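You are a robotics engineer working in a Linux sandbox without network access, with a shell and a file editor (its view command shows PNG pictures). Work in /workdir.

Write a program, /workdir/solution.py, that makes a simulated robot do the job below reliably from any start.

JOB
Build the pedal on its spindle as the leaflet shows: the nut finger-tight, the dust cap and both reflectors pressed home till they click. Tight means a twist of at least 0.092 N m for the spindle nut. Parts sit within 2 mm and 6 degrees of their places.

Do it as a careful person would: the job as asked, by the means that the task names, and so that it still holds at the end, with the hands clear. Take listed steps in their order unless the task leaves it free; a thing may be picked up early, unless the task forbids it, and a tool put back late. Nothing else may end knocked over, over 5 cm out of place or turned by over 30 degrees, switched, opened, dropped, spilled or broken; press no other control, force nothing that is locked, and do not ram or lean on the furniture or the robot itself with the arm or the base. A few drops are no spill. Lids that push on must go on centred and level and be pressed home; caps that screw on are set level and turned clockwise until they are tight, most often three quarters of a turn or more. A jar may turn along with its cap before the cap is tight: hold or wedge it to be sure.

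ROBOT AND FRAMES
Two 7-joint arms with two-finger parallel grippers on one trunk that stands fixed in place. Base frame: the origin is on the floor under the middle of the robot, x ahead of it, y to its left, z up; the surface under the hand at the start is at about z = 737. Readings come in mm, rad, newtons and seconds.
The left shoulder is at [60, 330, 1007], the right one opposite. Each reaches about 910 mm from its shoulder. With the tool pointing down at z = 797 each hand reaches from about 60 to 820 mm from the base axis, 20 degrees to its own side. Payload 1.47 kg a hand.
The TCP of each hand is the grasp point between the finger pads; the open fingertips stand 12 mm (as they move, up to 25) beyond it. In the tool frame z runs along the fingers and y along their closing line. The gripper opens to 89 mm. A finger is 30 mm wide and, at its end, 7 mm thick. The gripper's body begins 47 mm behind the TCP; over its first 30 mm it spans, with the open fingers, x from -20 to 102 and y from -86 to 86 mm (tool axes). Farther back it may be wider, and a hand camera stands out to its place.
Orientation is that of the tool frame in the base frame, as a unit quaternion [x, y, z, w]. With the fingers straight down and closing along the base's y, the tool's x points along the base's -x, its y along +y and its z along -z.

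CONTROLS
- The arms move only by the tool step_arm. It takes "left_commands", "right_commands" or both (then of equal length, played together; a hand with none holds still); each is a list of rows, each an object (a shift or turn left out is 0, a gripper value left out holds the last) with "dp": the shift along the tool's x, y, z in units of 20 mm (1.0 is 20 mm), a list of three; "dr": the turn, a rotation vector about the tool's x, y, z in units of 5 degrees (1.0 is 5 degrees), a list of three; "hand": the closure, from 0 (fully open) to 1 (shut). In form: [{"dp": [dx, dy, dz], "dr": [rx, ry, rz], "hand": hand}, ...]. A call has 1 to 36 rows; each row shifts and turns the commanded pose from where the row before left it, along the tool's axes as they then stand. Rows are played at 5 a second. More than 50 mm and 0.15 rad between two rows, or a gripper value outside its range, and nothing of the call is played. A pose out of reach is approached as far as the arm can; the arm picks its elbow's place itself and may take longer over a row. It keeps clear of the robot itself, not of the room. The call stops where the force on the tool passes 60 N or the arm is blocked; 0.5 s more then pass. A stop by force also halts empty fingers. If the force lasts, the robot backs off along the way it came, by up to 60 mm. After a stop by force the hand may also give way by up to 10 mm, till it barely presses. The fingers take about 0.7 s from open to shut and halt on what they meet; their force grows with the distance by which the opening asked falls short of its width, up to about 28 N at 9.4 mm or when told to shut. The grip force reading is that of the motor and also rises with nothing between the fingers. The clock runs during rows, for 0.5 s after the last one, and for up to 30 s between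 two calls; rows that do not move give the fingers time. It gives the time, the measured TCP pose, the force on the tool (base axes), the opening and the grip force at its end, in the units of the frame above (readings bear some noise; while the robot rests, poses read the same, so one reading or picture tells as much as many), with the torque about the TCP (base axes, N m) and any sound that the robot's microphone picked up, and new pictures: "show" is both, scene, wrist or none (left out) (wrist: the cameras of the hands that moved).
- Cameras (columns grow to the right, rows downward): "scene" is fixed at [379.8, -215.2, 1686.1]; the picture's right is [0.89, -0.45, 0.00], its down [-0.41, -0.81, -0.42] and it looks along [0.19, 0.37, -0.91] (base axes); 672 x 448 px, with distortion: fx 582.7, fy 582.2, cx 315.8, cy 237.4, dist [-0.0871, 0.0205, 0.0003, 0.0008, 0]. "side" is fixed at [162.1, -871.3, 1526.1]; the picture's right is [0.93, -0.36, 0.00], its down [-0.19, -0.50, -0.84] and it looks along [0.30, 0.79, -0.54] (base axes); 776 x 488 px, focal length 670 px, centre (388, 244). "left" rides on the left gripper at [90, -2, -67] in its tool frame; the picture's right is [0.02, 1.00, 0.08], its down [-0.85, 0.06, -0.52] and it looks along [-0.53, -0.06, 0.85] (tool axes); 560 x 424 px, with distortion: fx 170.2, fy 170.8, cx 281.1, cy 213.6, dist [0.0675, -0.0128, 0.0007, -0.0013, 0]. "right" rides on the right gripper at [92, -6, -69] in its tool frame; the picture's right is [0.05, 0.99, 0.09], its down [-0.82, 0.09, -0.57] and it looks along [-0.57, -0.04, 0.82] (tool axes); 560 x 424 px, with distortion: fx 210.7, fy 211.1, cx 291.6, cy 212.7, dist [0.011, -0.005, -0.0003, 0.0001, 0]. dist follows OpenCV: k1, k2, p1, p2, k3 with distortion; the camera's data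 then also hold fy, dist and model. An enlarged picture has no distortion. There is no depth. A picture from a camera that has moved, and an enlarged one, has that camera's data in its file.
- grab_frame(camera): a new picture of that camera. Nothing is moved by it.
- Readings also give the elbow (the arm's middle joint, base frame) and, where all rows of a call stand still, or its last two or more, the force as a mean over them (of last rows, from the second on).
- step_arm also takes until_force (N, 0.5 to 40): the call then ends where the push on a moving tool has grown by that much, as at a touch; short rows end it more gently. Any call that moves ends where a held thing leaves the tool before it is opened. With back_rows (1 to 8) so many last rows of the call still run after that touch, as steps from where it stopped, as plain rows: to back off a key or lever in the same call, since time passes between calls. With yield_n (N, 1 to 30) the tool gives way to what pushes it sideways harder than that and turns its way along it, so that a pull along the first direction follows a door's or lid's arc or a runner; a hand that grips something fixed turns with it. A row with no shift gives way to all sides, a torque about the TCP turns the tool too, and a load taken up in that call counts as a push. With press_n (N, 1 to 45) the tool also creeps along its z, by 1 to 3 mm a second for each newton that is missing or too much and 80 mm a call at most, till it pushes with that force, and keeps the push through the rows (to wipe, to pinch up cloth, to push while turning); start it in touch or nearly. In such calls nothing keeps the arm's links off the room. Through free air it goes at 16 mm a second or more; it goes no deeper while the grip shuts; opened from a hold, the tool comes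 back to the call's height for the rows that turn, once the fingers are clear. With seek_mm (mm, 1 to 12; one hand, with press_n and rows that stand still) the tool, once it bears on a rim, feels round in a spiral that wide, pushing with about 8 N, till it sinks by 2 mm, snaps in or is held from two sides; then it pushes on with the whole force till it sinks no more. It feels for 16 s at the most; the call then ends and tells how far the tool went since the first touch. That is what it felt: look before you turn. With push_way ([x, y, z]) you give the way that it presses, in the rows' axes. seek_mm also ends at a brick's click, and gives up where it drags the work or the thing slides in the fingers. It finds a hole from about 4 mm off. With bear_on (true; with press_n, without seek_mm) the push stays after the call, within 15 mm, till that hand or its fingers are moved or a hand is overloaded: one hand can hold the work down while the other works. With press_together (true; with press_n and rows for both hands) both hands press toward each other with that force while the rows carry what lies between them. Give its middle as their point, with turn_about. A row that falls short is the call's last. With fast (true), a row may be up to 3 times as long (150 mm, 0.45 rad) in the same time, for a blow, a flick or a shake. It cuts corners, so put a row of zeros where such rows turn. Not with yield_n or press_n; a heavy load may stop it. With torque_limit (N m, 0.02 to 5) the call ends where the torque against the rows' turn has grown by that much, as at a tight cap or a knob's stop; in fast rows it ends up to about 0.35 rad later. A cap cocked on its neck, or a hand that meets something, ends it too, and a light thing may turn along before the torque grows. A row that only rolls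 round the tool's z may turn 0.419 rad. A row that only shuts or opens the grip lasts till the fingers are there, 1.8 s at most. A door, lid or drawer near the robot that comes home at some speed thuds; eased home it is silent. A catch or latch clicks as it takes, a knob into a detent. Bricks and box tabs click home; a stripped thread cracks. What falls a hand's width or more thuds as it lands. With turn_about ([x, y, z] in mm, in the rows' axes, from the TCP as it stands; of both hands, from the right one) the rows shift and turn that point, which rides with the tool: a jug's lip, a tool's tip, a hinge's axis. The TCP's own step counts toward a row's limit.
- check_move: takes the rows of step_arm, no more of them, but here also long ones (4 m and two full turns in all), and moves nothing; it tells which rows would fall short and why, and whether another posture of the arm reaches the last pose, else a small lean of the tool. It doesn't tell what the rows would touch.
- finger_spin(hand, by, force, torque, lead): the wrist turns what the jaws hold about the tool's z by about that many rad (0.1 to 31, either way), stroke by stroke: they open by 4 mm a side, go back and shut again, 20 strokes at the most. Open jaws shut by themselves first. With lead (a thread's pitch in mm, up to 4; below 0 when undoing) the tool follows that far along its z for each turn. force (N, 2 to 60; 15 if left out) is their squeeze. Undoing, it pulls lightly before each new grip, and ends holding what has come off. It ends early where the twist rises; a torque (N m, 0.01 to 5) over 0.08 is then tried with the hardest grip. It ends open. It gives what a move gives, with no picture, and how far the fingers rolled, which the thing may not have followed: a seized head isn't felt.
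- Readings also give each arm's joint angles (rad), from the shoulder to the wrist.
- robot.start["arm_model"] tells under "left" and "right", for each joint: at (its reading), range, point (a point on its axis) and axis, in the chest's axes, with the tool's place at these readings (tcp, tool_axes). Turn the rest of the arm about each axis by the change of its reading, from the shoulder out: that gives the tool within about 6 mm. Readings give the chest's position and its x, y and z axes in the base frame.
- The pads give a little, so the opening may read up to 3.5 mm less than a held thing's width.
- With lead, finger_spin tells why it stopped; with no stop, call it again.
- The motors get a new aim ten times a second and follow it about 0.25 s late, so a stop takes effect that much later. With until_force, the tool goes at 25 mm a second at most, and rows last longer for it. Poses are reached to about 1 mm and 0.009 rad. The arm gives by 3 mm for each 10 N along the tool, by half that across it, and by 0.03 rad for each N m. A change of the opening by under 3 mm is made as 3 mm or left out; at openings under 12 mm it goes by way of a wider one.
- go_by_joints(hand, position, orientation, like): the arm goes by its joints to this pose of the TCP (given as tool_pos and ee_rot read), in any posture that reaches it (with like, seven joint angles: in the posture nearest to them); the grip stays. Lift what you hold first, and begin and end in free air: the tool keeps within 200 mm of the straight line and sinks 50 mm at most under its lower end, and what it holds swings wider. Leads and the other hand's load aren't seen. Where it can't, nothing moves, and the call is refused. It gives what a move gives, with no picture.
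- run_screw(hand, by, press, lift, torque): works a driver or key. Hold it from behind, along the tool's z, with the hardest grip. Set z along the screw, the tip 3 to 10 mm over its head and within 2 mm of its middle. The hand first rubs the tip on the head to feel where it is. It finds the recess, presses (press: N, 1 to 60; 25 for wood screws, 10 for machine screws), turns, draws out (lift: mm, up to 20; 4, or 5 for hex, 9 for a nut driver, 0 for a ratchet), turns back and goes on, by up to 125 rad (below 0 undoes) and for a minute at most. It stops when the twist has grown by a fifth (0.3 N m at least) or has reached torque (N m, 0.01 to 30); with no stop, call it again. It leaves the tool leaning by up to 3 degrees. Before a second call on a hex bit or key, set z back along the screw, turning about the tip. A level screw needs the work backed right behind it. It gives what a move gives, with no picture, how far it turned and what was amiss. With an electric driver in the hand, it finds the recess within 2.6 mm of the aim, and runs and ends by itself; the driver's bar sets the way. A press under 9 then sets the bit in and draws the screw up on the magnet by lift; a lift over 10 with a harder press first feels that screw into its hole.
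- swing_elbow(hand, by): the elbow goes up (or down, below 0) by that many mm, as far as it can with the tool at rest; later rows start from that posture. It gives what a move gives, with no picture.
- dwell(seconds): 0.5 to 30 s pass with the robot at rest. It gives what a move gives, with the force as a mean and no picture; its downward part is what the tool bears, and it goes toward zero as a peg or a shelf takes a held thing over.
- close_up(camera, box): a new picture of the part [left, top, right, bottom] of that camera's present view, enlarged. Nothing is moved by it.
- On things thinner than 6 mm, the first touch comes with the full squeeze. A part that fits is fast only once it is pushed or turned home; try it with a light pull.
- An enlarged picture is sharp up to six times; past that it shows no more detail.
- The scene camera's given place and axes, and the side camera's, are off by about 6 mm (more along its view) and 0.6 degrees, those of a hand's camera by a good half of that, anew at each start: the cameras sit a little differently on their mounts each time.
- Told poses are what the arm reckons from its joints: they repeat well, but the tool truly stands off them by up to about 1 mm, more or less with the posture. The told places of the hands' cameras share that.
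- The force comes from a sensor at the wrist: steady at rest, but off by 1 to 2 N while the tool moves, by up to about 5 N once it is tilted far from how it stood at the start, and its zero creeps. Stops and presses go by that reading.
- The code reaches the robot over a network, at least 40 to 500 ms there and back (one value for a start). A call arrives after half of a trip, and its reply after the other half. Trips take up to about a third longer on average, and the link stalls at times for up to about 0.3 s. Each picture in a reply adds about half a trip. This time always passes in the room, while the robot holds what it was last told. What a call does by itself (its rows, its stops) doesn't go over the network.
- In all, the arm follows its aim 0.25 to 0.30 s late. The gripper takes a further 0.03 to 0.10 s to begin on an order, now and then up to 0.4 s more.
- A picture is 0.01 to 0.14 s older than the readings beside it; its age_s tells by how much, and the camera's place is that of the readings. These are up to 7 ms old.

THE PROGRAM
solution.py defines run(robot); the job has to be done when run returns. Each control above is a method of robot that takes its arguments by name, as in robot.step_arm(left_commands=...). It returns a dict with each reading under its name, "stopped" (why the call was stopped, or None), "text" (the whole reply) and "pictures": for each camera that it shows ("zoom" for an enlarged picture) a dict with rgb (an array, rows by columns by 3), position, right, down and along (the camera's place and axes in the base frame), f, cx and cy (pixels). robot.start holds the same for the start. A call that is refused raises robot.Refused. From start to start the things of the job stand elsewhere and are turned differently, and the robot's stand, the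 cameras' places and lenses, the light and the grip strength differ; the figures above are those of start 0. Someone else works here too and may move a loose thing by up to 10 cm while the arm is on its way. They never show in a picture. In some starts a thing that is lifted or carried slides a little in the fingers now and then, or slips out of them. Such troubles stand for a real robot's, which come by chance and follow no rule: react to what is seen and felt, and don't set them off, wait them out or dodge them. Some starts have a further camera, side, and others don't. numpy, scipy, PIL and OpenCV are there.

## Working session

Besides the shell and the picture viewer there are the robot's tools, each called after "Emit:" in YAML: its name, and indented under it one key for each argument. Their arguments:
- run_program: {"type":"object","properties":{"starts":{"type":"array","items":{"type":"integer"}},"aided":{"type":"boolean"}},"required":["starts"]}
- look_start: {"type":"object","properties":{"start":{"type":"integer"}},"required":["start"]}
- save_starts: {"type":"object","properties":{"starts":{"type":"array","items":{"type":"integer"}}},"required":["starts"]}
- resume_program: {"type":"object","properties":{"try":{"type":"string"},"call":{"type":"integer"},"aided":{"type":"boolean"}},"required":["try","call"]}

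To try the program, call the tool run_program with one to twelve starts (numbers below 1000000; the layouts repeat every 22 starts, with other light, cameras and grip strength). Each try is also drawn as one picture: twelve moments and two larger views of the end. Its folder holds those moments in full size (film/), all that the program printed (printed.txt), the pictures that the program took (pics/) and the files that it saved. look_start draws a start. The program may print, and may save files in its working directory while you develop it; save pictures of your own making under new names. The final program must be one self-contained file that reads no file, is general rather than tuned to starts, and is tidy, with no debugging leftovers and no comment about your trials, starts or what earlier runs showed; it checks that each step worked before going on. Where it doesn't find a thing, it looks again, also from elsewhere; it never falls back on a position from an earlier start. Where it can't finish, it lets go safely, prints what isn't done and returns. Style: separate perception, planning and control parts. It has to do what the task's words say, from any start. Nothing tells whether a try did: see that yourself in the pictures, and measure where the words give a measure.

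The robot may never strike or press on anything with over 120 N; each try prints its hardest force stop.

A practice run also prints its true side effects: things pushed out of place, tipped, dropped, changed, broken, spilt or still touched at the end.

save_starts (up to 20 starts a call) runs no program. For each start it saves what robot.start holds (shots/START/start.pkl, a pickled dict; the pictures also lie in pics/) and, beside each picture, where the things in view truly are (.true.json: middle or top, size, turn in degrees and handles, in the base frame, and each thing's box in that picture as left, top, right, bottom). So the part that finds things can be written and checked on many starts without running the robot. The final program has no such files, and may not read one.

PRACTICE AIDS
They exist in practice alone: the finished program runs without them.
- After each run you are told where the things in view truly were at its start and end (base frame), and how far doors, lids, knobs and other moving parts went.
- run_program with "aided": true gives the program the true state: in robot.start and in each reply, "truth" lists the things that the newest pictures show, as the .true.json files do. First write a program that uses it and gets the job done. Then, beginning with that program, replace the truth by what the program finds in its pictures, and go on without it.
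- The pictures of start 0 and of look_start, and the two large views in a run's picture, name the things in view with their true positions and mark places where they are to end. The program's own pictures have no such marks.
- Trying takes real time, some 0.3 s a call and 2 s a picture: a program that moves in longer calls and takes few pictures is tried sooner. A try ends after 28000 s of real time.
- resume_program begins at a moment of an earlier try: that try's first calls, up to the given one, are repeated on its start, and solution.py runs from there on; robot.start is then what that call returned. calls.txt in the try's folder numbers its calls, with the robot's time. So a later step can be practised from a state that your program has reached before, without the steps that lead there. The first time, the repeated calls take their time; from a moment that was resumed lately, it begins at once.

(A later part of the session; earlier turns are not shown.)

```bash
        arm.move(shift(z=20) @ arm.pose)

    def drive_home(self, part):
        """Pushes or screws a mounted part down till it is seen at home, and has clicked or is tight."""
        scene, is_nut = self.scene, part is self.scene.nut
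        self.planner.failures.clear()
        for attempt in range(5):
            plan = self.adopt((self.planner.tighten if is_nut else self.planner.push)(part, self.arm.side))
            self.arm.grip(70)
            views = self.look_at_fixture(plan.end)
            if part is not scene.body and not measure_mounted(views, scene, part):
                part.pose, part.mounted = None, False
                raise Setback(f"the {part.name} did not stay on")
            if is_home(scene, part) and (part.locked or not (is_nut or part.seat.clicks)):
                return
            (self.tighten if is_nut else self.push)(part, plan)
        raise Setback(f"the {part.name} did not go home")

    def square_body(self):
        """Turns the body on the spindle till its wings lie along the board, as in the leaflet."""
        scene, body = self.scene, self.scene.body
        for _ in range(4):
            if abs(body_skew(scene)) < 2.5:
                return
            plan = self.adopt(self.planner.swivel(body, self.arm.side, -body_skew(scene)))
            frame = inverse(body.pose) @ plan.end
            self.arm.grip(plan.grip.opening)
            self.look_at_fixture(plan.end)
            self.travel(body.pose @ frame @ shift(z=-40))
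            self.arm.approach(body.pose @ frame)
            self.arm.grip(plan.grip.width - 4)
            self.arm.move(about(place(body.pose), turn(z=-body_skew(scene))) @ self.arm.pose, 5)
            self.let_go(plan.grip)
            self.look_at_fixture(self.arm.pose)
        raise Setback("the body did not stay square to the board")

    def fit(self, part):
        """One step of the leaflet, taken up again wherever it went wrong. Returns whether it is done."""
        self.planner.failures.clear()
        for _ in range(10):
            try:
                if part.pose is None:
                    self.search()
                if part.pose is None:
                    raise Setback(f"the {part.name} was not found")
                if not part.mounted:
                    if not self.part:
                        self.pick(part)
                    plan = self.adopt(self.planner.transfer(part, self.arm.side, replace(self.grip, cost=0)))
                    if plan.height is None:
                        self.put_down(plan.end)
                        continue
                    self.insert(part, plan)
                self.drive_home(part)
                if self.scene.body.mounted:
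                    self.square_body()
                return True
            except Setback as setback:
                print(f"{part.name}: {setback}")
        return False

    def build(self):
        self.survey()
        for k, part in enumerate(self.scene.parts):
            if not self.fit(part):
                print("Not done:", ", ".join(part.name for part in self.scene.parts[k:]))
                break
            print(f"{part.name}: fitted")
        self.travel(parking(self.arm.shoulder))


def run(robot):
    Builder(robot).build()
E
python3 - <<'E'
def sub(f,a,b):
    s=open('/workdir/src/'+f).read(); assert a in s,(f,a); open('/workdir/src/'+f,'w').write(s.replace(a,b))
sub('00_head.py','from dataclasses import dataclass\n','import re\nfrom dataclasses import dataclass, replace\n')
sub('20_shapes.py','''    """Boxes round the hand behind its fingers, in the tool frame."""
    tip, half = fingertip(width), width / 2
    boxes = [box((-21, 32), 62, (-110, -46.5)),  # palm
             box((-62, 45), 50, (-110, -90)),
             box((72, 112), 22, (-105, -52)),  # camera
             box((32, 72), 14, (-110, -88))]  # its bracket
    for k in (-1, 1):  # the fingers' links
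        boxes += [box(14, (k * half, k * (half + 23)), (-60, tip - 40)),
                  box(12, (k * (half + 20), k * min(half + 56, 86)), (-100, tip - 58))]
''','''    """Boxes round the hand behind its fingers, in the tool frame. Its own camera sees the first five."""
    tip, half, boxes = fingertip(width), width / 2, []
    for k in (-1, 1):  # the fingers' links
        boxes += [box(14, (k * half, k * (half + 23)), (-60, tip - 40)),
                  box(12, (k * (half + 20), k * min(half + 56, 86)), (-100, tip - 58))]
    boxes += [box((-21, 32), 62, (-110, -46.5)),  # palm
              box((-62, 45), 50, (-110, -90)),
              box((72, 112), 22, (-105, -52)),  # camera
              box((32, 72), 14, (-110, -88))]  # its bracket
''')
sub('25_kit.py','''    @property
    def middle(self):''','''    @property
    def keyed(self):
        """Whether it goes onto its seat only at one heading."""
        return self.seat.on_body and not self.round

    @property
    def middle(self):''')
sub('35_perception.py','''def measure(views, shape, guesses, radius, spread, blockers=()):
    """Finds the shape in each of two views and fits it to both: (the poorer agreement, pose)."""
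    found = [match(view, shape, guesses, radius, spread, blockers, level=False) for view in views]
    ways = [unit(apply(pose, shape.middle) - view.eye) for view, (_, pose) in zip(views, found)]
    across = [np.eye(3) - np.outer(way, way) for way in ways]
    middle = np.linalg.lstsq(sum(across), sum(a @ view.eye for a, view in zip(across, views)), rcond=None)[0]
''','''def crossing(views, points):
    """Where the lines of sight from the views through these points meet."""
    ways = [unit(point - view.eye) for view, point in zip(views, points)]
    across = [np.eye(3) - np.outer(way, way) for way in ways]
    return np.linalg.solve(sum(across), sum(a @ view.eye for a, view in zip(across, views)))


def measure(views, shape, guesses, radius, spread, blockers=()):
    """Finds the shape in each of two views and fits it to both: (the poorer agreement, pose)."""
    found = [match(view, shape, guesses, radius, spread, blockers, level=False) for view in views]
    middle = crossing(views, [apply(pose, shape.middle) for _, pose in found])
''')
sub('35_perception.py','''def block_guesses(point):
    return [shift(*point) @ spin @ grown(size) for spin in spins(6, 90) for size in (0.88, 0.93, 0.98, 1.03)]


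def upright(pose, point):
    """The pose stood upright about one of its own points, without any growth."""
    return placed(turn(z=heading(pose[:3, 0])), apply(pose, point)) @ shift(*-np.asarray(point, float))
''','''def sight_block(view, point):
    """The view and a pose, of any size, in which the block shows near this point; None if it does not."""
    guesses = [shift(*point) @ spin @ grown(size) for spin in spins(5, 90) for size in (0.88, 0.92, 0.96, 1.0, 1.05)]
    score, pose = match(view, block_shape(), guesses, 35, [5, 5, 10, 0.3, 0.3, 5])
    return (view, pose) if score > FOUND else None


def size_block(sightings):
    """The block's pose and scale from two sightings."""
    (views, poses), shape = zip(*sightings), block_shape()
    middles = [apply(pose, 27 * UP) for pose in poses]
    ratio = length(crossing(views, middles) - views[0].eye) / length(middles[0] - views[0].eye)
    pose = refine(views, shape, about(views[0].eye, grown(ratio)) @ poses[0], [4, 4, 4, 0.6, 0.6, 2, 0.03], 2.5)
    return upright(pose, np.zeros(3)), float(length(pose[:3, 0]))


def track_block(view, scene):
    """Brings the board's place up to date from one view, as long as the block shows in it."""
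    guesses = [scene.block @ turn(z=angle) for angle in range(-40, 41, 5)]
    score, pose = match(view, scene.block_shape, guesses, 110, [5, 5, 0.01, 0.01, 0.01, 5])
    if score > SEEN:
        settle_block(scene, upright(pose, np.zeros(3)))


def settle_block(scene, pose):
    offset = place(pose) - place(scene.block)
    scene.move(shift(*offset), everything=length(offset) < 8)
    scene.move(pose @ inverse(scene.block), everything=False)
''')
sub('35_perception.py','''    pose = upright(pose, tip)
    offset = place(pose) - place(scene.block)
    scene.move(shift(*offset), everything=length(offset) < 8)
    scene.move(pose @ inverse(scene.block), everything=False)
    if body.mounted:''','''    settle_block(scene, upright(pose, tip))
    if body.mounted:''')
sub('35_perception.py','''def measure_held(''','''def is_home(scene, part):
    error = inverse(scene.home(part)) @ part.pose
    return abs(apply(error, part.shape.middle)[2] - part.shape.middle[2]) < 1.1 and abs(wrapped(tilt(error), 180)) < 4


def body_skew(scene):
    """How far the mounted body's wings are turned from the board's long side."""
    return wrapped(heading(scene.body.pose[:3, 0]) - heading(scene.block[:3, 1]), 180)


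def measure_held(''')
sub('35_perception.py','''def freedom(part, distance, angle):
    """The spread of a fit in which the part may move in any way that would show."""
    return [distance] * 3 + [angle] * 3


''','')
sub('35_perception.py','freedom(part, 5, 4)','LOOSE')
sub('35_perception.py','freedom(part, 4, 4)','LOOSE')
sub('35_perception.py','PAINTS = {','LOOSE = [4, 4, 4, 4, 4, 4]  # the spread of a fit to a loose part\nPAINTS = {')
sub('10_geometry.py','def grown(','''def upright(pose, point):
    """The pose stood upright about one of its own points, without any growth."""
    return placed(turn(z=heading(pose[:3, 0])), apply(pose, point)) @ shift(*-np.asarray(point, float))


def grown(''')
sub('20_shapes.py','def block_shape','@functools.cache\ndef block_shape')
E
cat > dev/log.py <<'E'

# ---- dev logging (not part of the final program) ----
import time, pickle, sys
from PIL import Image
np.set_printoptions(precision=2, suppress=True, linewidth=220)
_T0=time.time(); _W=[None]; _N=[0]; _LOG=open('log.txt','w')
def _p(*a):
    w=_W[0]; print(f"[{time.time()-_T0:.0f}/{time.process_time():.0f}/{w.arm.reply['time_s'] if w else 0:.0f}]",*a,file=_LOG,flush=True)
def _pose(P): return 'None' if P is None else f"{place(P)} yaw {heading(P[:3,0]):.1f} tilt {tilt(P):.1f}"
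def _tool(P): return f"{place(P).round(0)} face {heading(np.cross(UP,P[:3,1])*-1):.0f} lean {np.degrees(np.arcsin(P[2,0])):.0f} roll {np.degrees(np.arcsin(P[2,1])):.0f}"
def _wrap(owner,name,after=None,before=None):
    f=owner[name] if isinstance(owner,dict) else getattr(owner,name)
    def g(*a,**k):
        if before: before(*a,**k)
        r=f(*a,**k)
        if after: after(r,*a,**k)
        return r
    if isinstance(owner,dict): owner[name]=g
    else: setattr(owner,name,g)
_G=globals(); _SC=[]; _LAST={}
_wrap(Worker,'__init__',lambda r,s,robot:_W.__setitem__(0,s))
def _look(v,s,points):
    _N[0]+=1; v.n=_N[0]
    pickle.dump(dict(jpg=cv2.imencode('.png',v.rgb.astype(np.uint8))[1],f=v.focal,c=v.centre,pose=v.pose,tool=s.arm.pose,width=s.arm.width,side=s.arm.side,
      held=s.part and (s.part.name,s.grip.frame),
      scene=s.scene and dict(block=s.scene.block,scale=s.scene.scale,leaflet=s.scene.leaflet,parts=[(p.pose,p.mounted) for p in s.scene.parts])),open(f'v{v.n:03d}.pkl','wb'))
_wrap(Worker,'look',_look)
def _mark(v,shape,pose,sc):
    w=_W[0]; name=next((p.name for p in w.scene.parts if p.shape is shape),'block') if w.scene else 'block0'
    _LAST.setdefault(v.n,{})[name]=(pose,sc); pickle.dump(_LAST,open('fits.pkl','wb'))
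_wrap(_G,'match',lambda r,v,shape,*a,**k:(_SC.append(f'v{v.n}:{r[0]:.2f}'),_mark(v,shape,r[1],r[0])))
_wrap(_G,'measure',lambda r,vs,shape,*a,**k:(_SC.append(f'={r[0]:.2f} t{tilt(r[1]):.1f}'),[_mark(v,shape,r[1],r[0]) for v in vs]))
def _sc():
    s=' '.join(_SC); _SC.clear(); return s
def _truth(name):
    w=_W[0]; key={'seal':'pedal seal','red bearing':'red sealed','green bearing':'green sealed','body':'pedal body','nut':'spindle nut','first reflector':'reflector','second reflector':'reflector'}.get(name,name)
    return [(t['centre'],t['yaw'],t['tilt']) for t in _TR[0] if key in t['name']] or ''
_TR=[[]]
_wrap(_G,'camera_error',lambda r,s:_p('calib',round(r[0],2),place(r[1]@s[0][0].pose)-s[0][0].eye,rotation_vector(r[1])))
_wrap(_G,'sight_block',lambda r,*a:_p('sight_block',a[1],_sc()))
_wrap(_G,'size_block',lambda r,*a:_p('size_block',_pose(r[0]),round(r[1],4),_truth('block')))
_wrap(_G,'track_block',lambda r,v,sc:_p('track',_pose(sc.block),_sc()))
_wrap(_G,'find_leaflet',lambda r,v,sc:_p('leaflet',f'v{v.n}',_pose(r)))
_wrap(_G,'recognise',lambda r,v,sc,part,pt:_p('recognise',part.name,pt,'->',_pose(r),_sc(),_truth(part.name)))
_wrap(_G,'measure_loose',lambda r,v,sc,part:_p('loose',part.name,r,part.middle,_pose(part.pose),'table',round(sc.table,1),_sc(),_truth(part.name)))
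_wrap(_G,'measure_fixture',lambda r,v,sc:_p('fixture',r,_pose(sc.block),('body '+_pose(inverse(sc.block@sc.body.seat.home)@sc.body.pose)) if sc.body.mounted else '',_sc()))
_wrap(_G,'measure_mounted',lambda r,v,sc,part:_p('mounted',part.name,r,_pose(inverse(sc.home(part))@part.pose),_sc(),_truth(part.name)))
_wrap(_G,'measure_held',lambda r,v,tool,part,e,*a:_p('held',*(('None',) if r is None else ('d(tool)',place(r)-place(e),'rot',rotation_vector(r@inverse(e)))),_sc()))
def _plan(kind):
    return lambda r,s,part,*a:_p(kind,part.name,None if r is None else f"{r.side} cost {r.cost:.1f} w {r.grip.width:.0f} "+(f"pick {_tool(part.pose@r.grip.frame)} " if kind=='transfer' and len(a)<2 else '')+f"end {_tool(r.end)} h {r.height} foot {place(inverse(r.grip.frame))}")
for _k in('transfer','touch'): _wrap(Planner,_k,_plan(_k))
_PR=[None]
def _note(r,s,reply):
    ex=[l[:200] for l in reply['text'].split('\n') if l and not l.startswith(('left_','right_','chest','time_s','left joints','right joints','stops so far'))]
    if _PR[0] is not None:
        F=s.force-_PR[0][1]; _PR[0][2].append(f"{_PR[0][0]-s.measured[2,3]:.1f}:{F[2]:.0f}({F[0]:.0f},{F[1]:.0f})".replace('-0,','0,').replace('-0)','0)').replace('(0,0)','').replace(':-0',':0')+(str(ex) if ex else ''))
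    elif ex: _p('   reply',s.side,ex,_tool(s.measured),'w',s.width,'F',s.force)
_wrap(Arm,'note',_note)
def _pb(s,*a,**k): _PR[0]=(s.pose[2,3],s.force,[])
def _pa(name):
    def f(r,s,*a,**k):
        L=_PR[0][2]; _PR[0]=None
        L=[x for i,x in enumerate(L) if not x.endswith(':0') or i==len(L)-1]
        _p(name,np.round(a[:3],1) if name=='press' else '',r if not isinstance(r,float) else round(r,1),' '.join(L),'w',s.width)
    return f
for _k in('press','work_free'): _wrap(Arm,_k,_pa(_k),_pb)
_wrap(Arm,'can_play',lambda r,s,p:r or _p('cannot play',_CM[0]))
_wrap(Arm,'reached',lambda r,s,p:r or _p('not reached',place(s.measured)-place(p),rotation_vector(inverse(p)@s.measured)))
_wrap(Setback,'__init__',lambda r,s,*a:_p('SETBACK',*a))
_CM=['']
class _Spy:
    def __init__(s,r): s.r=r
    def __getattr__(s,n):
        f=getattr(s.r,n)
        if n in('start','Refused'): return f
        def g(**k):
            r=f(**k)
            if 'truth' in r and n in('close_up','grab_frame'): _TR[0]=r['truth']
            if n=='check_move': _CM[0]=r['text'][:250]
            return r
        return g
_run=run
def run(robot):
    try: _run(_Spy(robot))
    finally: print('real',round(time.time()-_T0),'cpu',round(time.process_time()),'views',_N[0])
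E
cat > tools/build.sh <<'E'
#!/bin/sh
# usage: tools/build.sh [extra dev files...]
cd /workdir && cat src/*.py "$@" > solution.py && python3 -m py_compile solution.py && wc -l solution.py
E
chmod +x tools/build.sh
cat > dev/only_survey.py <<'E'

def _b(self):
    self.survey(); self.search()
Builder.build=_b
E
tools/build.sh dev/log.py dev/only_survey.py
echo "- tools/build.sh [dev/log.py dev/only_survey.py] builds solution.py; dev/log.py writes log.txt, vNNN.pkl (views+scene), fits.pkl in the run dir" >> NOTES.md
cat > /tmp/t.py <<'E'
exec(open('/workdir/dev/off.py').read())
t=time.time(); sc=Scene(shift(600,19,750),.985); print(time.time()-t)
for p,xy in zip(sc.parts,[(546,162),(615,162),(441,-2),(546,-124),(530,-60),(640,265),(696,-73),(741,-105)]):
    p.pose=p.resting(p.rests[27] if p.name=='body' else p.rests[6] if p.keyed else p.rests[0],sc.ground(np.array([*xy,750.])))
pl=Planner(sc,{'left':np.array([60,330,1007.]),'right':np.array([60,-330,1007.])})
def _tool(P): return f"{place(P).round(0)} face {heading(np.cross(UP,P[:3,1])):.0f} lean {np.degrees(np.arcsin(P[2,0])):.0f} roll {np.degrees(np.arcsin(P[2,1])):.0f}"
print([len(x) for x in hand_points(30)])
for p in sc.parts:
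    t=time.time(); n=len(grips_on(p)); t1=time.time()-t
    r=pl.transfer(p,'left'); print(p.name,n,round(t1,1),round(time.time()-t,1),r and (r.side,round(r.cost,1),_tool(p.pose@r.grip.frame),_tool(r.end),r.height,place(inverse(r.grip.frame))))
    p.pose=sc.home(p)@(turn(z=90) if p is sc.body else np.eye(4)); p.mounted=True
    r=(pl.tighten if p is sc.nut else pl.push)(p,'left'); print('    ',r and (r.side,round(r.cost,1),_tool(r.end)))
r=pl.swivel(sc.body,'left',40); print(_tool(r.end))
E
python3 /tmp/t.py
```

```text
1913 solution.py
0.33321619033813477
[236, 421]
seal 729 0.1 1.1 ('left', np.float64(7.5), '[546. 162. 777.] face -15 lean -0 roll 0', '[600.  19. 868.] face -30 lean -0 roll 0', 59.5925, array([ 0.  ,  0.  , 19.42]))
     ('left', np.float64(5.5), '[592.  24. 822.] face -30 lean 52 roll 0')
red bearing 749 0.1 0.9 ('left', np.float64(6.8), '[608. 164. 778.] face -15 lean 45 roll 0', '[594.  23. 813.] face -30 lean 45 roll 0', 0.0, array([-9.09, -0.  , 19.49]))
     ('left', np.float64(5.4), '[592.  24. 828.] face -30 lean 52 roll 0')
body 1626 3.4 8.0 ('left', np.float64(13.2), '[441.  -2. 767.] face -0 lean -0 roll 0', '[440. 280. 767.] face 30 lean -0 roll 0', None, array([-40.39,   0.  ,  12.76]))
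     ('left', np.float64(0.9), '[600.  19. 899.] face -30 lean -0 roll 0')
green bearing 749 0.1 1.0 ('left', np.float64(0.7), '[ 546. -124.  779.] face -45 lean -0 roll 0', '[600.  19. 898.] face -30 lean -0 roll 0', 13.199000000000005, array([ 0.  , -0.  , 20.85]))
     ('left', np.float64(1.0), '[600.  19. 899.] face -30 lean -0 roll 0')
nut 745 0.2 0.5 ('left', np.float64(3.2), '[532. -57. 778.] face -120 lean -10 roll 0', '[597.  21. 906.] face -30 lean -10 roll 0', 7.485999999999994, array([ 7.81, -0.  , 26.8 ]))
     ('left', np.float64(0.1), '[600.  19. 898.] face -0 lean -0 roll 0')
dust cap 731 0.1 0.6 ('left', np.float64(1.0), '[640. 265. 764.] face -0 lean -0 roll 0', '[600.  19. 893.] face -30 lean -0 roll 0', 0.985, array([ 0.  , -0.  , 26.11]))
     ('left', np.float64(0.0), '[600.  19. 913.] face -30 lean -0 roll 0')
first reflector 1488 0.2 0.4 ('right', np.float64(3.2), '[679. -73. 817.] face -0 lean 10 roll 0', '[583.  60. 888.] face -0 lean 10 roll 0', 13.8885, array([ 4.96,  0.  , 68.86]))
     ('left', np.float64(0.3), '[600.  60. 886.] face -50 lean -0 roll 0')
second reflector 1488 0.2 0.4 ('right', np.float64(3.4), '[ 743. -105.  817.] face -0 lean 15 roll 0', '[602. -22. 889.] face -0 lean 15 roll 0', 13.8885, array([-18.98,  -0.  ,  64.69]))
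     ('left', np.float64(0.3), '[600. -22. 886.] face -50 lean -0 roll 0')
[600.  19. 879.] face -90 lean -0 roll 0
```

Emit:
run_program:
  starts: [44,45,48,50,52,57,61,63,75,76]
  aided: true

```text
start 44: the program ran to its end; ended at 46 s after 30 calls; force stops 0; side effects: none; picture: runs/022_start44/film.png
truly, at the start (base frame, mm): pedal seal middle [530.0, 157.0, 759.0], turned 93.0 degrees; red sealed bearing middle [603.0, 165.0, 760.0], turned 95.0 degrees; pedal body middle [428.0, -8.0, 753.0], turned -96.0 degrees; green sealed bearing middle [560.0, -131.0, 761.0], turned 94.0 degrees; spindle nut middle [530.0, -115.0, 754.0], turned -59.0 degrees; dust cap middle [640.0, 265.0, 748.0], turned -144.0 degrees; pedal reflector middle [696.0, -73.0, 775.0], turned 80.0 degrees; pedal reflector middle [741.0, -105.0, 775.0], turned -92.0 degrees; spindle block middle [600.0, 19.0, 815.0], turned -84.0 degrees; pedal board middle [630.0, 22.0, 750.0], turned -84.0 degrees
truly, at the end (base frame, mm): pedal seal middle [530.0, 157.0, 759.0], turned 93.0 degrees; red sealed bearing middle [603.0, 165.0, 760.0], turned 95.0 degrees; pedal body middle [428.0, -8.0, 753.0], turned -96.0 degrees; green sealed bearing middle [560.0, -131.0, 761.0], turned 94.0 degrees; spindle nut middle [530.0, -115.0, 754.0], turned -59.0 degrees; dust cap middle [640.0, 265.0, 748.0], turned -144.0 degrees; pedal reflector middle [696.0, -73.0, 775.0], turned 80.0 degrees; pedal reflector middle [741.0, -105.0, 775.0], turned -92.0 degrees; spindle block middle [600.0, 19.0, 815.0], turned -84.0 degrees; pedal board middle [630.0, 22.0, 750.0], turned -84.0 degrees
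real 58 cpu 14 views 18

start 45: the program ran to its end; ended at 40 s after 30 calls; force stops 0; side effects: none; picture: runs/022_start45/film.png
truly, at the start (base frame, mm): pedal seal middle [574.0, -111.0, 765.0], turned 91.0 degrees; red sealed bearing middle [621.0, 176.0, 766.0], turned 74.0 degrees; pedal body middle [524.0, 180.0, 784.0], turned 14.0 degrees; green sealed bearing middle [689.0, 165.0, 767.0], turned -83.0 degrees; spindle nut middle [784.0, -33.0, 760.0], turned -89.0 degrees; dust cap middle [508.0, -80.0, 754.0], turned -70.0 degrees; pedal reflector middle [736.0, -107.0, 781.0], turned 90.0 degrees; pedal reflector middle [741.0, -152.0, 781.0], turned 83.0 degrees; spindle block middle [651.0, 25.0, 822.0], turned -99.0 degrees; pedal board middle [681.0, 20.0, 756.0], turned -99.0 degrees
truly, at the end (base frame, mm): pedal seal middle [574.0, -111.0, 765.0], turned 91.0 degrees; red sealed bearing middle [621.0, 176.0, 766.0], turned 74.0 degrees; pedal body middle [524.0, 180.0, 784.0], turned 14.0 degrees; green sealed bearing middle [689.0, 165.0, 767.0], turned -83.0 degrees; spindle nut middle [784.0, -33.0, 760.0], turned -89.0 degrees; dust cap middle [508.0, -80.0, 754.0], turned -70.0 degrees; pedal reflector middle [736.0, -107.0, 781.0], turned 90.0 degrees; pedal reflector middle [741.0, -152.0, 781.0], turned 83.0 degrees; spindle block middle [651.0, 25.0, 822.0], turned -99.0 degrees; pedal board middle [681.0, 20.0, 756.0], turned -99.0 degrees
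real 58 cpu 14 views 17

start 48: the program ran to its end; ended at 61 s after 39 calls; force stops 0; side effects: none; picture: runs/022_start48/film.png
truly, at the start (base frame, mm): pedal seal middle [573.0, 102.0, 755.0], turned 98.0 degrees; red sealed bearing middle [642.0, 99.0, 756.0], turned 65.0 degrees; pedal body middle [801.0, 178.0, 774.0], turned -94.0 degrees; green sealed bearing middle [559.0, -178.0, 757.0], turned 89.0 degrees; spindle nut middle [648.0, -135.0, 750.0], turned -100.0 degrees; dust cap middle [644.0, 140.0, 756.0], turned 137.0 degrees; pedal reflector middle [730.0, -159.0, 771.0], turned 82.0 degrees; pedal reflector middle [716.0, -207.0, 771.0], turned 113.0 degrees; spindle block middle [619.0, -41.0, 810.0], turned -93.0 degrees; pedal board middle [647.0, -42.0, 747.0], turned -93.0 degrees
truly, at the end (base frame, mm): pedal seal middle [573.0, 102.0, 755.0], turned 98.0 degrees; red sealed bearing middle [642.0, 99.0, 756.0], turned 65.0 degrees; pedal body middle [801.0, 178.0, 774.0], turned -94.0 degrees; green sealed bearing middle [559.0, -178.0, 757.0], turned 89.0 degrees; spindle nut middle [648.0, -135.0, 750.0], turned -100.0 degrees; dust cap middle [644.0, 140.0, 756.0], turned 137.0 degrees; pedal reflector middle [730.0, -159.0, 771.0], turned 82.0 degrees; pedal reflector middle [716.0, -207.0, 771.0], turned 113.0 degrees; spindle block middle [619.0, -41.0, 810.0], turned -93.0 degrees; pedal board middle [647.0, -42.0, 747.0], turned -93.0 degrees
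real 67 cpu 16 views 25

start 50: the program ran to its end; ended at 70 s after 45 calls; force stops 0; side effects: none; picture: runs/022_start50/film.png
truly, at the start (base frame, mm): pedal seal middle [556.0, 37.0, 770.0], turned -82.0 degrees; red sealed bearing middle [540.0, 311.0, 771.0], turned -85.0 degrees; pedal body middle [602.0, 356.0, 799.0], turned 7.0 degrees; green sealed bearing middle [605.0, 315.0, 772.0], turned 107.0 degrees; spindle nut middle [668.0, 47.0, 765.0], turned -36.0 degrees; dust cap middle [743.0, 286.0, 771.0], turned 77.0 degrees; pedal reflector middle [693.0, 83.0, 785.0], turned 94.0 degrees; pedal reflector middle [693.0, 33.0, 785.0], turned 107.0 degrees; spindle block middle [600.0, 177.0, 824.0], turned -87.0 degrees; pedal board middle [628.0, 179.0, 762.0], turned -87.0 degrees
truly, at the end (base frame, mm): pedal seal middle [556.0, 37.0, 770.0], turned -82.0 degrees; red sealed bearing middle [540.0, 311.0, 771.0], turned -85.0 degrees; pedal body middle [602.0, 356.0, 799.0], turned 7.0 degrees; green sealed bearing middle [605.0, 315.0, 772.0], turned 107.0 degrees; spindle nut middle [668.0, 47.0, 765.0], turned -36.0 degrees; dust cap middle [743.0, 286.0, 771.0], turned 77.0 degrees; pedal reflector middle [693.0, 83.0, 785.0], turned 94.0 degrees; pedal reflector middle [693.0, 33.0, 785.0], turned 107.0 degrees; spindle block middle [600.0, 177.0, 824.0], turned -87.0 degrees; pedal board middle [628.0, 179.0, 762.0], turned -87.0 degrees
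real 103 cpu 29 views 32

start 52: the program ran to its end; ended at 42 s after 32 calls; force stops 0; side effects: none; picture: runs/022_start52/film.png
truly, at the start (base frame, mm): pedal seal middle [576.0, -236.0, 756.0], turned -101.0 degrees; red sealed bearing middle [555.0, 50.0, 757.0], turned -77.0 degrees; pedal body middle [746.0, -18.0, 787.0], turned 32.0 degrees; green sealed bearing middle [624.0, 55.0, 758.0], turned -79.0 degrees; spindle nut middle [487.0, -139.0, 739.0], turned 74.0 degrees; dust cap middle [524.0, -29.0, 757.0], turned -19.0 degrees; pedal reflector middle [751.0, -160.0, 772.0], turned 110.0 degrees; pedal reflector middle [722.0, -211.0, 772.0], turned 110.0 degrees; spindle block middle [620.0, -90.0, 812.0], turned -86.0 degrees; pedal board middle [649.0, -87.0, 747.0], turned -86.0 degrees
truly, at the end (base frame, mm): pedal seal middle [576.0, -236.0, 756.0], turned -101.0 degrees; red sealed bearing middle [555.0, 50.0, 757.0], turned -77.0 degrees; pedal body middle [746.0, -18.0, 787.0], turned 32.0 degrees; green sealed bearing middle [624.0, 55.0, 758.0], turned -79.0 degrees; spindle nut middle [487.0, -139.0, 739.0], turned 74.0 degrees; dust cap middle [524.0, -29.0, 757.0], turned -19.0 degrees; pedal reflector middle [751.0, -160.0, 772.0], turned 110.0 degrees; pedal reflector middle [722.0, -211.0, 772.0], turned 110.0 degrees; spindle block middle [620.0, -90.0, 812.0], turned -86.0 degrees; pedal board middle [649.0, -87.0, 747.0], turned -86.0 degrees; pedal leaflet middle [912.0, -59.0, 864.0], turned -89.0 degrees
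real 64 cpu 14 views 17

start 57: the program ran to its end; ended at 46 s after 30 calls; force stops 0; side effects: none; picture: runs/022_start57/film.png
truly, at the start (base frame, mm): pedal seal middle [561.0, 173.0, 756.0], turned -76.0 degrees; red sealed bearing middle [527.0, -110.0, 757.0], turned -80.0 degrees; pedal body middle [749.0, 245.0, 750.0], turned 141.0 degrees; green sealed bearing middle [630.0, 166.0, 757.0], turned -74.0 degrees; spindle nut middle [782.0, 21.0, 739.0], turned -115.0 degrees; dust cap middle [547.0, 119.0, 756.0], turned 20.0 degrees; pedal reflector middle [692.0, -76.0, 772.0], turned 76.0 degrees; pedal reflector middle [677.0, -108.0, 772.0], turned 65.0 degrees; spindle block middle [598.0, 26.0, 812.0], turned -97.0 degrees; pedal board middle [627.0, 22.0, 747.0], turned -97.0 degrees
truly, at the end (base frame, mm): pedal seal middle [561.0, 173.0, 756.0], turned -76.0 degrees; red sealed bearing middle [527.0, -110.0, 757.0], turned -80.0 degrees; pedal body middle [749.0, 245.0, 750.0], turned 141.0 degrees; green sealed bearing middle [630.0, 166.0, 757.0], turned -74.0 degrees; spindle nut middle [782.0, 21.0, 739.0], turned -115.0 degrees; dust cap middle [547.0, 119.0, 756.0], turned 20.0 degrees; pedal reflector middle [692.0, -76.0, 772.0], turned 76.0 degrees; pedal reflector middle [677.0, -108.0, 772.0], turned 65.0 degrees; spindle block middle [598.0, 26.0, 812.0], turned -97.0 degrees; pedal board middle [627.0, 22.0, 747.0], turned -97.0 degrees
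real 65 cpu 15 views 18

start 61: the program ran to its end; ended at 39 s after 29 calls; force stops 0; side effects: none; picture: runs/022_start61/film.png
truly, at the start (base frame, mm): pedal seal middle [645.0, 110.0, 755.0], turned 99.0 degrees; red sealed bearing middle [711.0, 99.0, 756.0], turned -109.0 degrees; pedal body middle [548.0, 107.0, 774.0], turned 100.0 degrees; green sealed bearing middle [585.0, -164.0, 757.0], turned -107.0 degrees; spindle nut middle [778.0, 98.0, 750.0], turned -72.0 degrees; dust cap middle [711.0, -278.0, 744.0], turned 80.0 degrees; pedal reflector middle [731.0, -145.0, 771.0], turned 92.0 degrees; pedal reflector middle [742.0, -222.0, 771.0], turned 92.0 degrees; spindle block middle [667.0, -38.0, 810.0], turned -102.0 degrees; pedal board middle [696.0, -44.0, 747.0], turned -102.0 degrees
truly, at the end (base frame, mm): pedal seal middle [645.0, 110.0, 755.0], turned 99.0 degrees; red sealed bearing middle [711.0, 99.0, 756.0], turned -109.0 degrees; pedal body middle [548.0, 107.0, 774.0], turned 100.0 degrees; green sealed bearing middle [585.0, -164.0, 757.0], turned -107.0 degrees; spindle nut middle [778.0, 98.0, 750.0], turned -72.0 degrees; dust cap middle [711.0, -278.0, 744.0], turned 80.0 degrees; pedal reflector middle [731.0, -145.0, 771.0], turned 92.0 degrees; pedal reflector middle [742.0, -222.0, 771.0], turned 92.0 degrees; spindle block middle [667.0, -38.0, 810.0], turned -102.0 degrees; pedal board middle [696.0, -44.0, 747.0], turned -102.0 degrees
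real 63 cpu 14 views 17

start 63: the program ran to its end; ended at 40 s after 31 calls; force stops 0; side effects: none; picture: runs/022_start63/film.png
truly, at the start (base frame, mm): pedal seal middle [574.0, -113.0, 758.0], turned -88.0 degrees; red sealed bearing middle [599.0, 155.0, 759.0], turned 73.0 degrees; pedal body middle [639.0, -127.0, 787.0], turned 160.0 degrees; green sealed bearing middle [665.0, 149.0, 760.0], turned -96.0 degrees; spindle nut middle [571.0, 47.0, 753.0], turned 160.0 degrees; dust cap middle [825.0, -181.0, 748.0], turned -125.0 degrees; pedal reflector middle [715.0, -111.0, 773.0], turned 77.0 degrees; pedal reflector middle [741.0, -114.0, 773.0], turned 93.0 degrees; spindle block middle [638.0, 17.0, 811.0], turned -96.0 degrees
truly, at the end (base frame, mm): pedal seal middle [574.0, -113.0, 758.0], turned -88.0 degrees; red sealed bearing middle [599.0, 155.0, 759.0], turned 73.0 degrees; pedal body middle [639.0, -127.0, 787.0], turned 160.0 degrees; green sealed bearing middle [665.0, 149.0, 760.0], turned -96.0 degrees; spindle nut middle [571.0, 47.0, 753.0], turned 160.0 degrees; dust cap middle [825.0, -181.0, 748.0], turned -125.0 degrees; pedal reflector middle [715.0, -111.0, 773.0], turned 77.0 degrees; pedal reflector middle [741.0, -114.0, 773.0], turned 93.0 degrees; spindle block middle [638.0, 17.0, 811.0], turned -96.0 degrees; pedal board middle [666.0, 14.0, 750.0], turned -96.0 degrees
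real 44 cpu 12 views 17

start 75: the program ran to its end; ended at 46 s after 29 calls; force stops 0; side effects: none; picture: runs/022_start75/film.png
truly, at the start (base frame, mm): pedal seal middle [590.0, 107.0, 752.0], turned 96.0 degrees; red sealed bearing middle [589.0, -162.0, 753.0], turned -89.0 degrees; pedal body middle [669.0, 207.0, 769.0], turned -129.0 degrees; green sealed bearing middle [655.0, 108.0, 753.0], turned -89.0 degrees; spindle nut middle [504.0, 133.0, 735.0], turned -42.0 degrees; dust cap middle [851.0, 64.0, 745.0], turned 134.0 degrees; pedal reflector middle [738.0, -100.0, 766.0], turned -94.0 degrees; pedal reflector middle [732.0, -189.0, 766.0], turned 83.0 degrees; spindle block middle [641.0, -27.0, 804.0], turned -90.0 degrees
truly, at the end (base frame, mm): pedal seal middle [590.0, 107.0, 752.0], turned 96.0 degrees; red sealed bearing middle [589.0, -162.0, 753.0], turned -89.0 degrees; pedal body middle [669.0, 207.0, 769.0], turned -129.0 degrees; green sealed bearing middle [655.0, 108.0, 753.0], turned -89.0 degrees; spindle nut middle [504.0, 133.0, 735.0], turned -42.0 degrees; dust cap middle [851.0, 64.0, 745.0], turned 134.0 degrees; pedal reflector middle [738.0, -100.0, 766.0], turned -94.0 degrees; pedal reflector middle [732.0, -189.0, 766.0], turned 83.0 degrees; spindle block middle [641.0, -27.0, 804.0], turned -90.0 degrees; pedal board middle [669.0, -27.0, 743.0], turned -90.0 degrees
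real 63 cpu 14 views 17

start 76: the program ran to its end; ended at 75 s after 61 calls; force stops 0; side effects: none; picture: runs/022_start76/film.png
truly, at the start (base frame, mm): pedal seal middle [549.0, 208.0, 760.0], turned 82.0 degrees; red sealed bearing middle [546.0, -75.0, 760.0], turned 89.0 degrees; pedal body middle [456.0, 41.0, 755.0], turned -36.0 degrees; green sealed bearing middle [618.0, 209.0, 761.0], turned -95.0 degrees; spindle nut middle [537.0, -184.0, 742.0], turned 121.0 degrees; dust cap middle [640.0, 176.0, 760.0], turned -145.0 degrees; pedal reflector middle [715.0, -12.0, 775.0], turned 98.0 degrees; pedal reflector middle [711.0, -64.0, 775.0], turned 113.0 degrees; spindle block middle [602.0, 66.0, 815.0], turned -91.0 degrees; pedal board middle [631.0, 66.0, 750.0], turned -91.0 degrees
truly, at the end (base frame, mm): pedal seal middle [549.0, 208.0, 760.0], turned 82.0 degrees; red sealed bearing middle [546.0, -75.0, 760.0], turned 89.0 degrees; pedal body middle [456.0, 41.0, 755.0], turned -36.0 degrees; green sealed bearing middle [618.0, 209.0, 761.0], turned -95.0 degrees; spindle nut middle [537.0, -184.0, 742.0], turned 121.0 degrees; dust cap middle [640.0, 176.0, 760.0], turned -145.0 degrees; pedal reflector middle [715.0, -12.0, 775.0], turned 98.0 degrees; pedal reflector middle [711.0, -64.0, 775.0], turned 113.0 degrees; spindle block middle [602.0, 66.0, 815.0], turned -91.0 degrees; pedal board middle [631.0, 66.0, 750.0], turned -91.0 degrees; pedal leaflet middle [914.0, 82.0, 876.0], turned -87.0 degrees
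real 98 cpu 22 views 36
```

```bash
cd /workdir && wc -l src/*.py dev/*.py && ls runs | tail -20
```

```text
    22 src/00_head.py
    99 src/10_geometry.py
   251 src/20_shapes.py
   158 src/25_kit.py
   180 src/30_vision.py
   330 src/35_perception.py
   311 src/40_planning.py
   132 src/50_control.py
   341 src/60_job.py
   139 dev/base.py
    41 dev/e1.py
    28 dev/e2.py
    28 dev/e3.py
    29 dev/e4.py
    41 dev/e5.py
    14 dev/e6.py
    22 dev/e7.py
    85 dev/log.py
     7 dev/m0.py
    17 dev/m1.py
    21 dev/m2.py
    30 dev/m3.py
    33 dev/m4.py
    21 dev/m5.py
    22 dev/m6.py
    98 dev/meas.py
    30 dev/off.py
     4 dev/only_survey.py
    12 dev/t1.py
  2546 total
016_start10
017_start2
018_start22
018_start23
018_start25
018_start26
018_start27
018_start31
018_start33
018_start35
022_start44
022_start45
022_start48
022_start50
022_start52
022_start57
022_start61
022_start63
022_start75
022_start76
```

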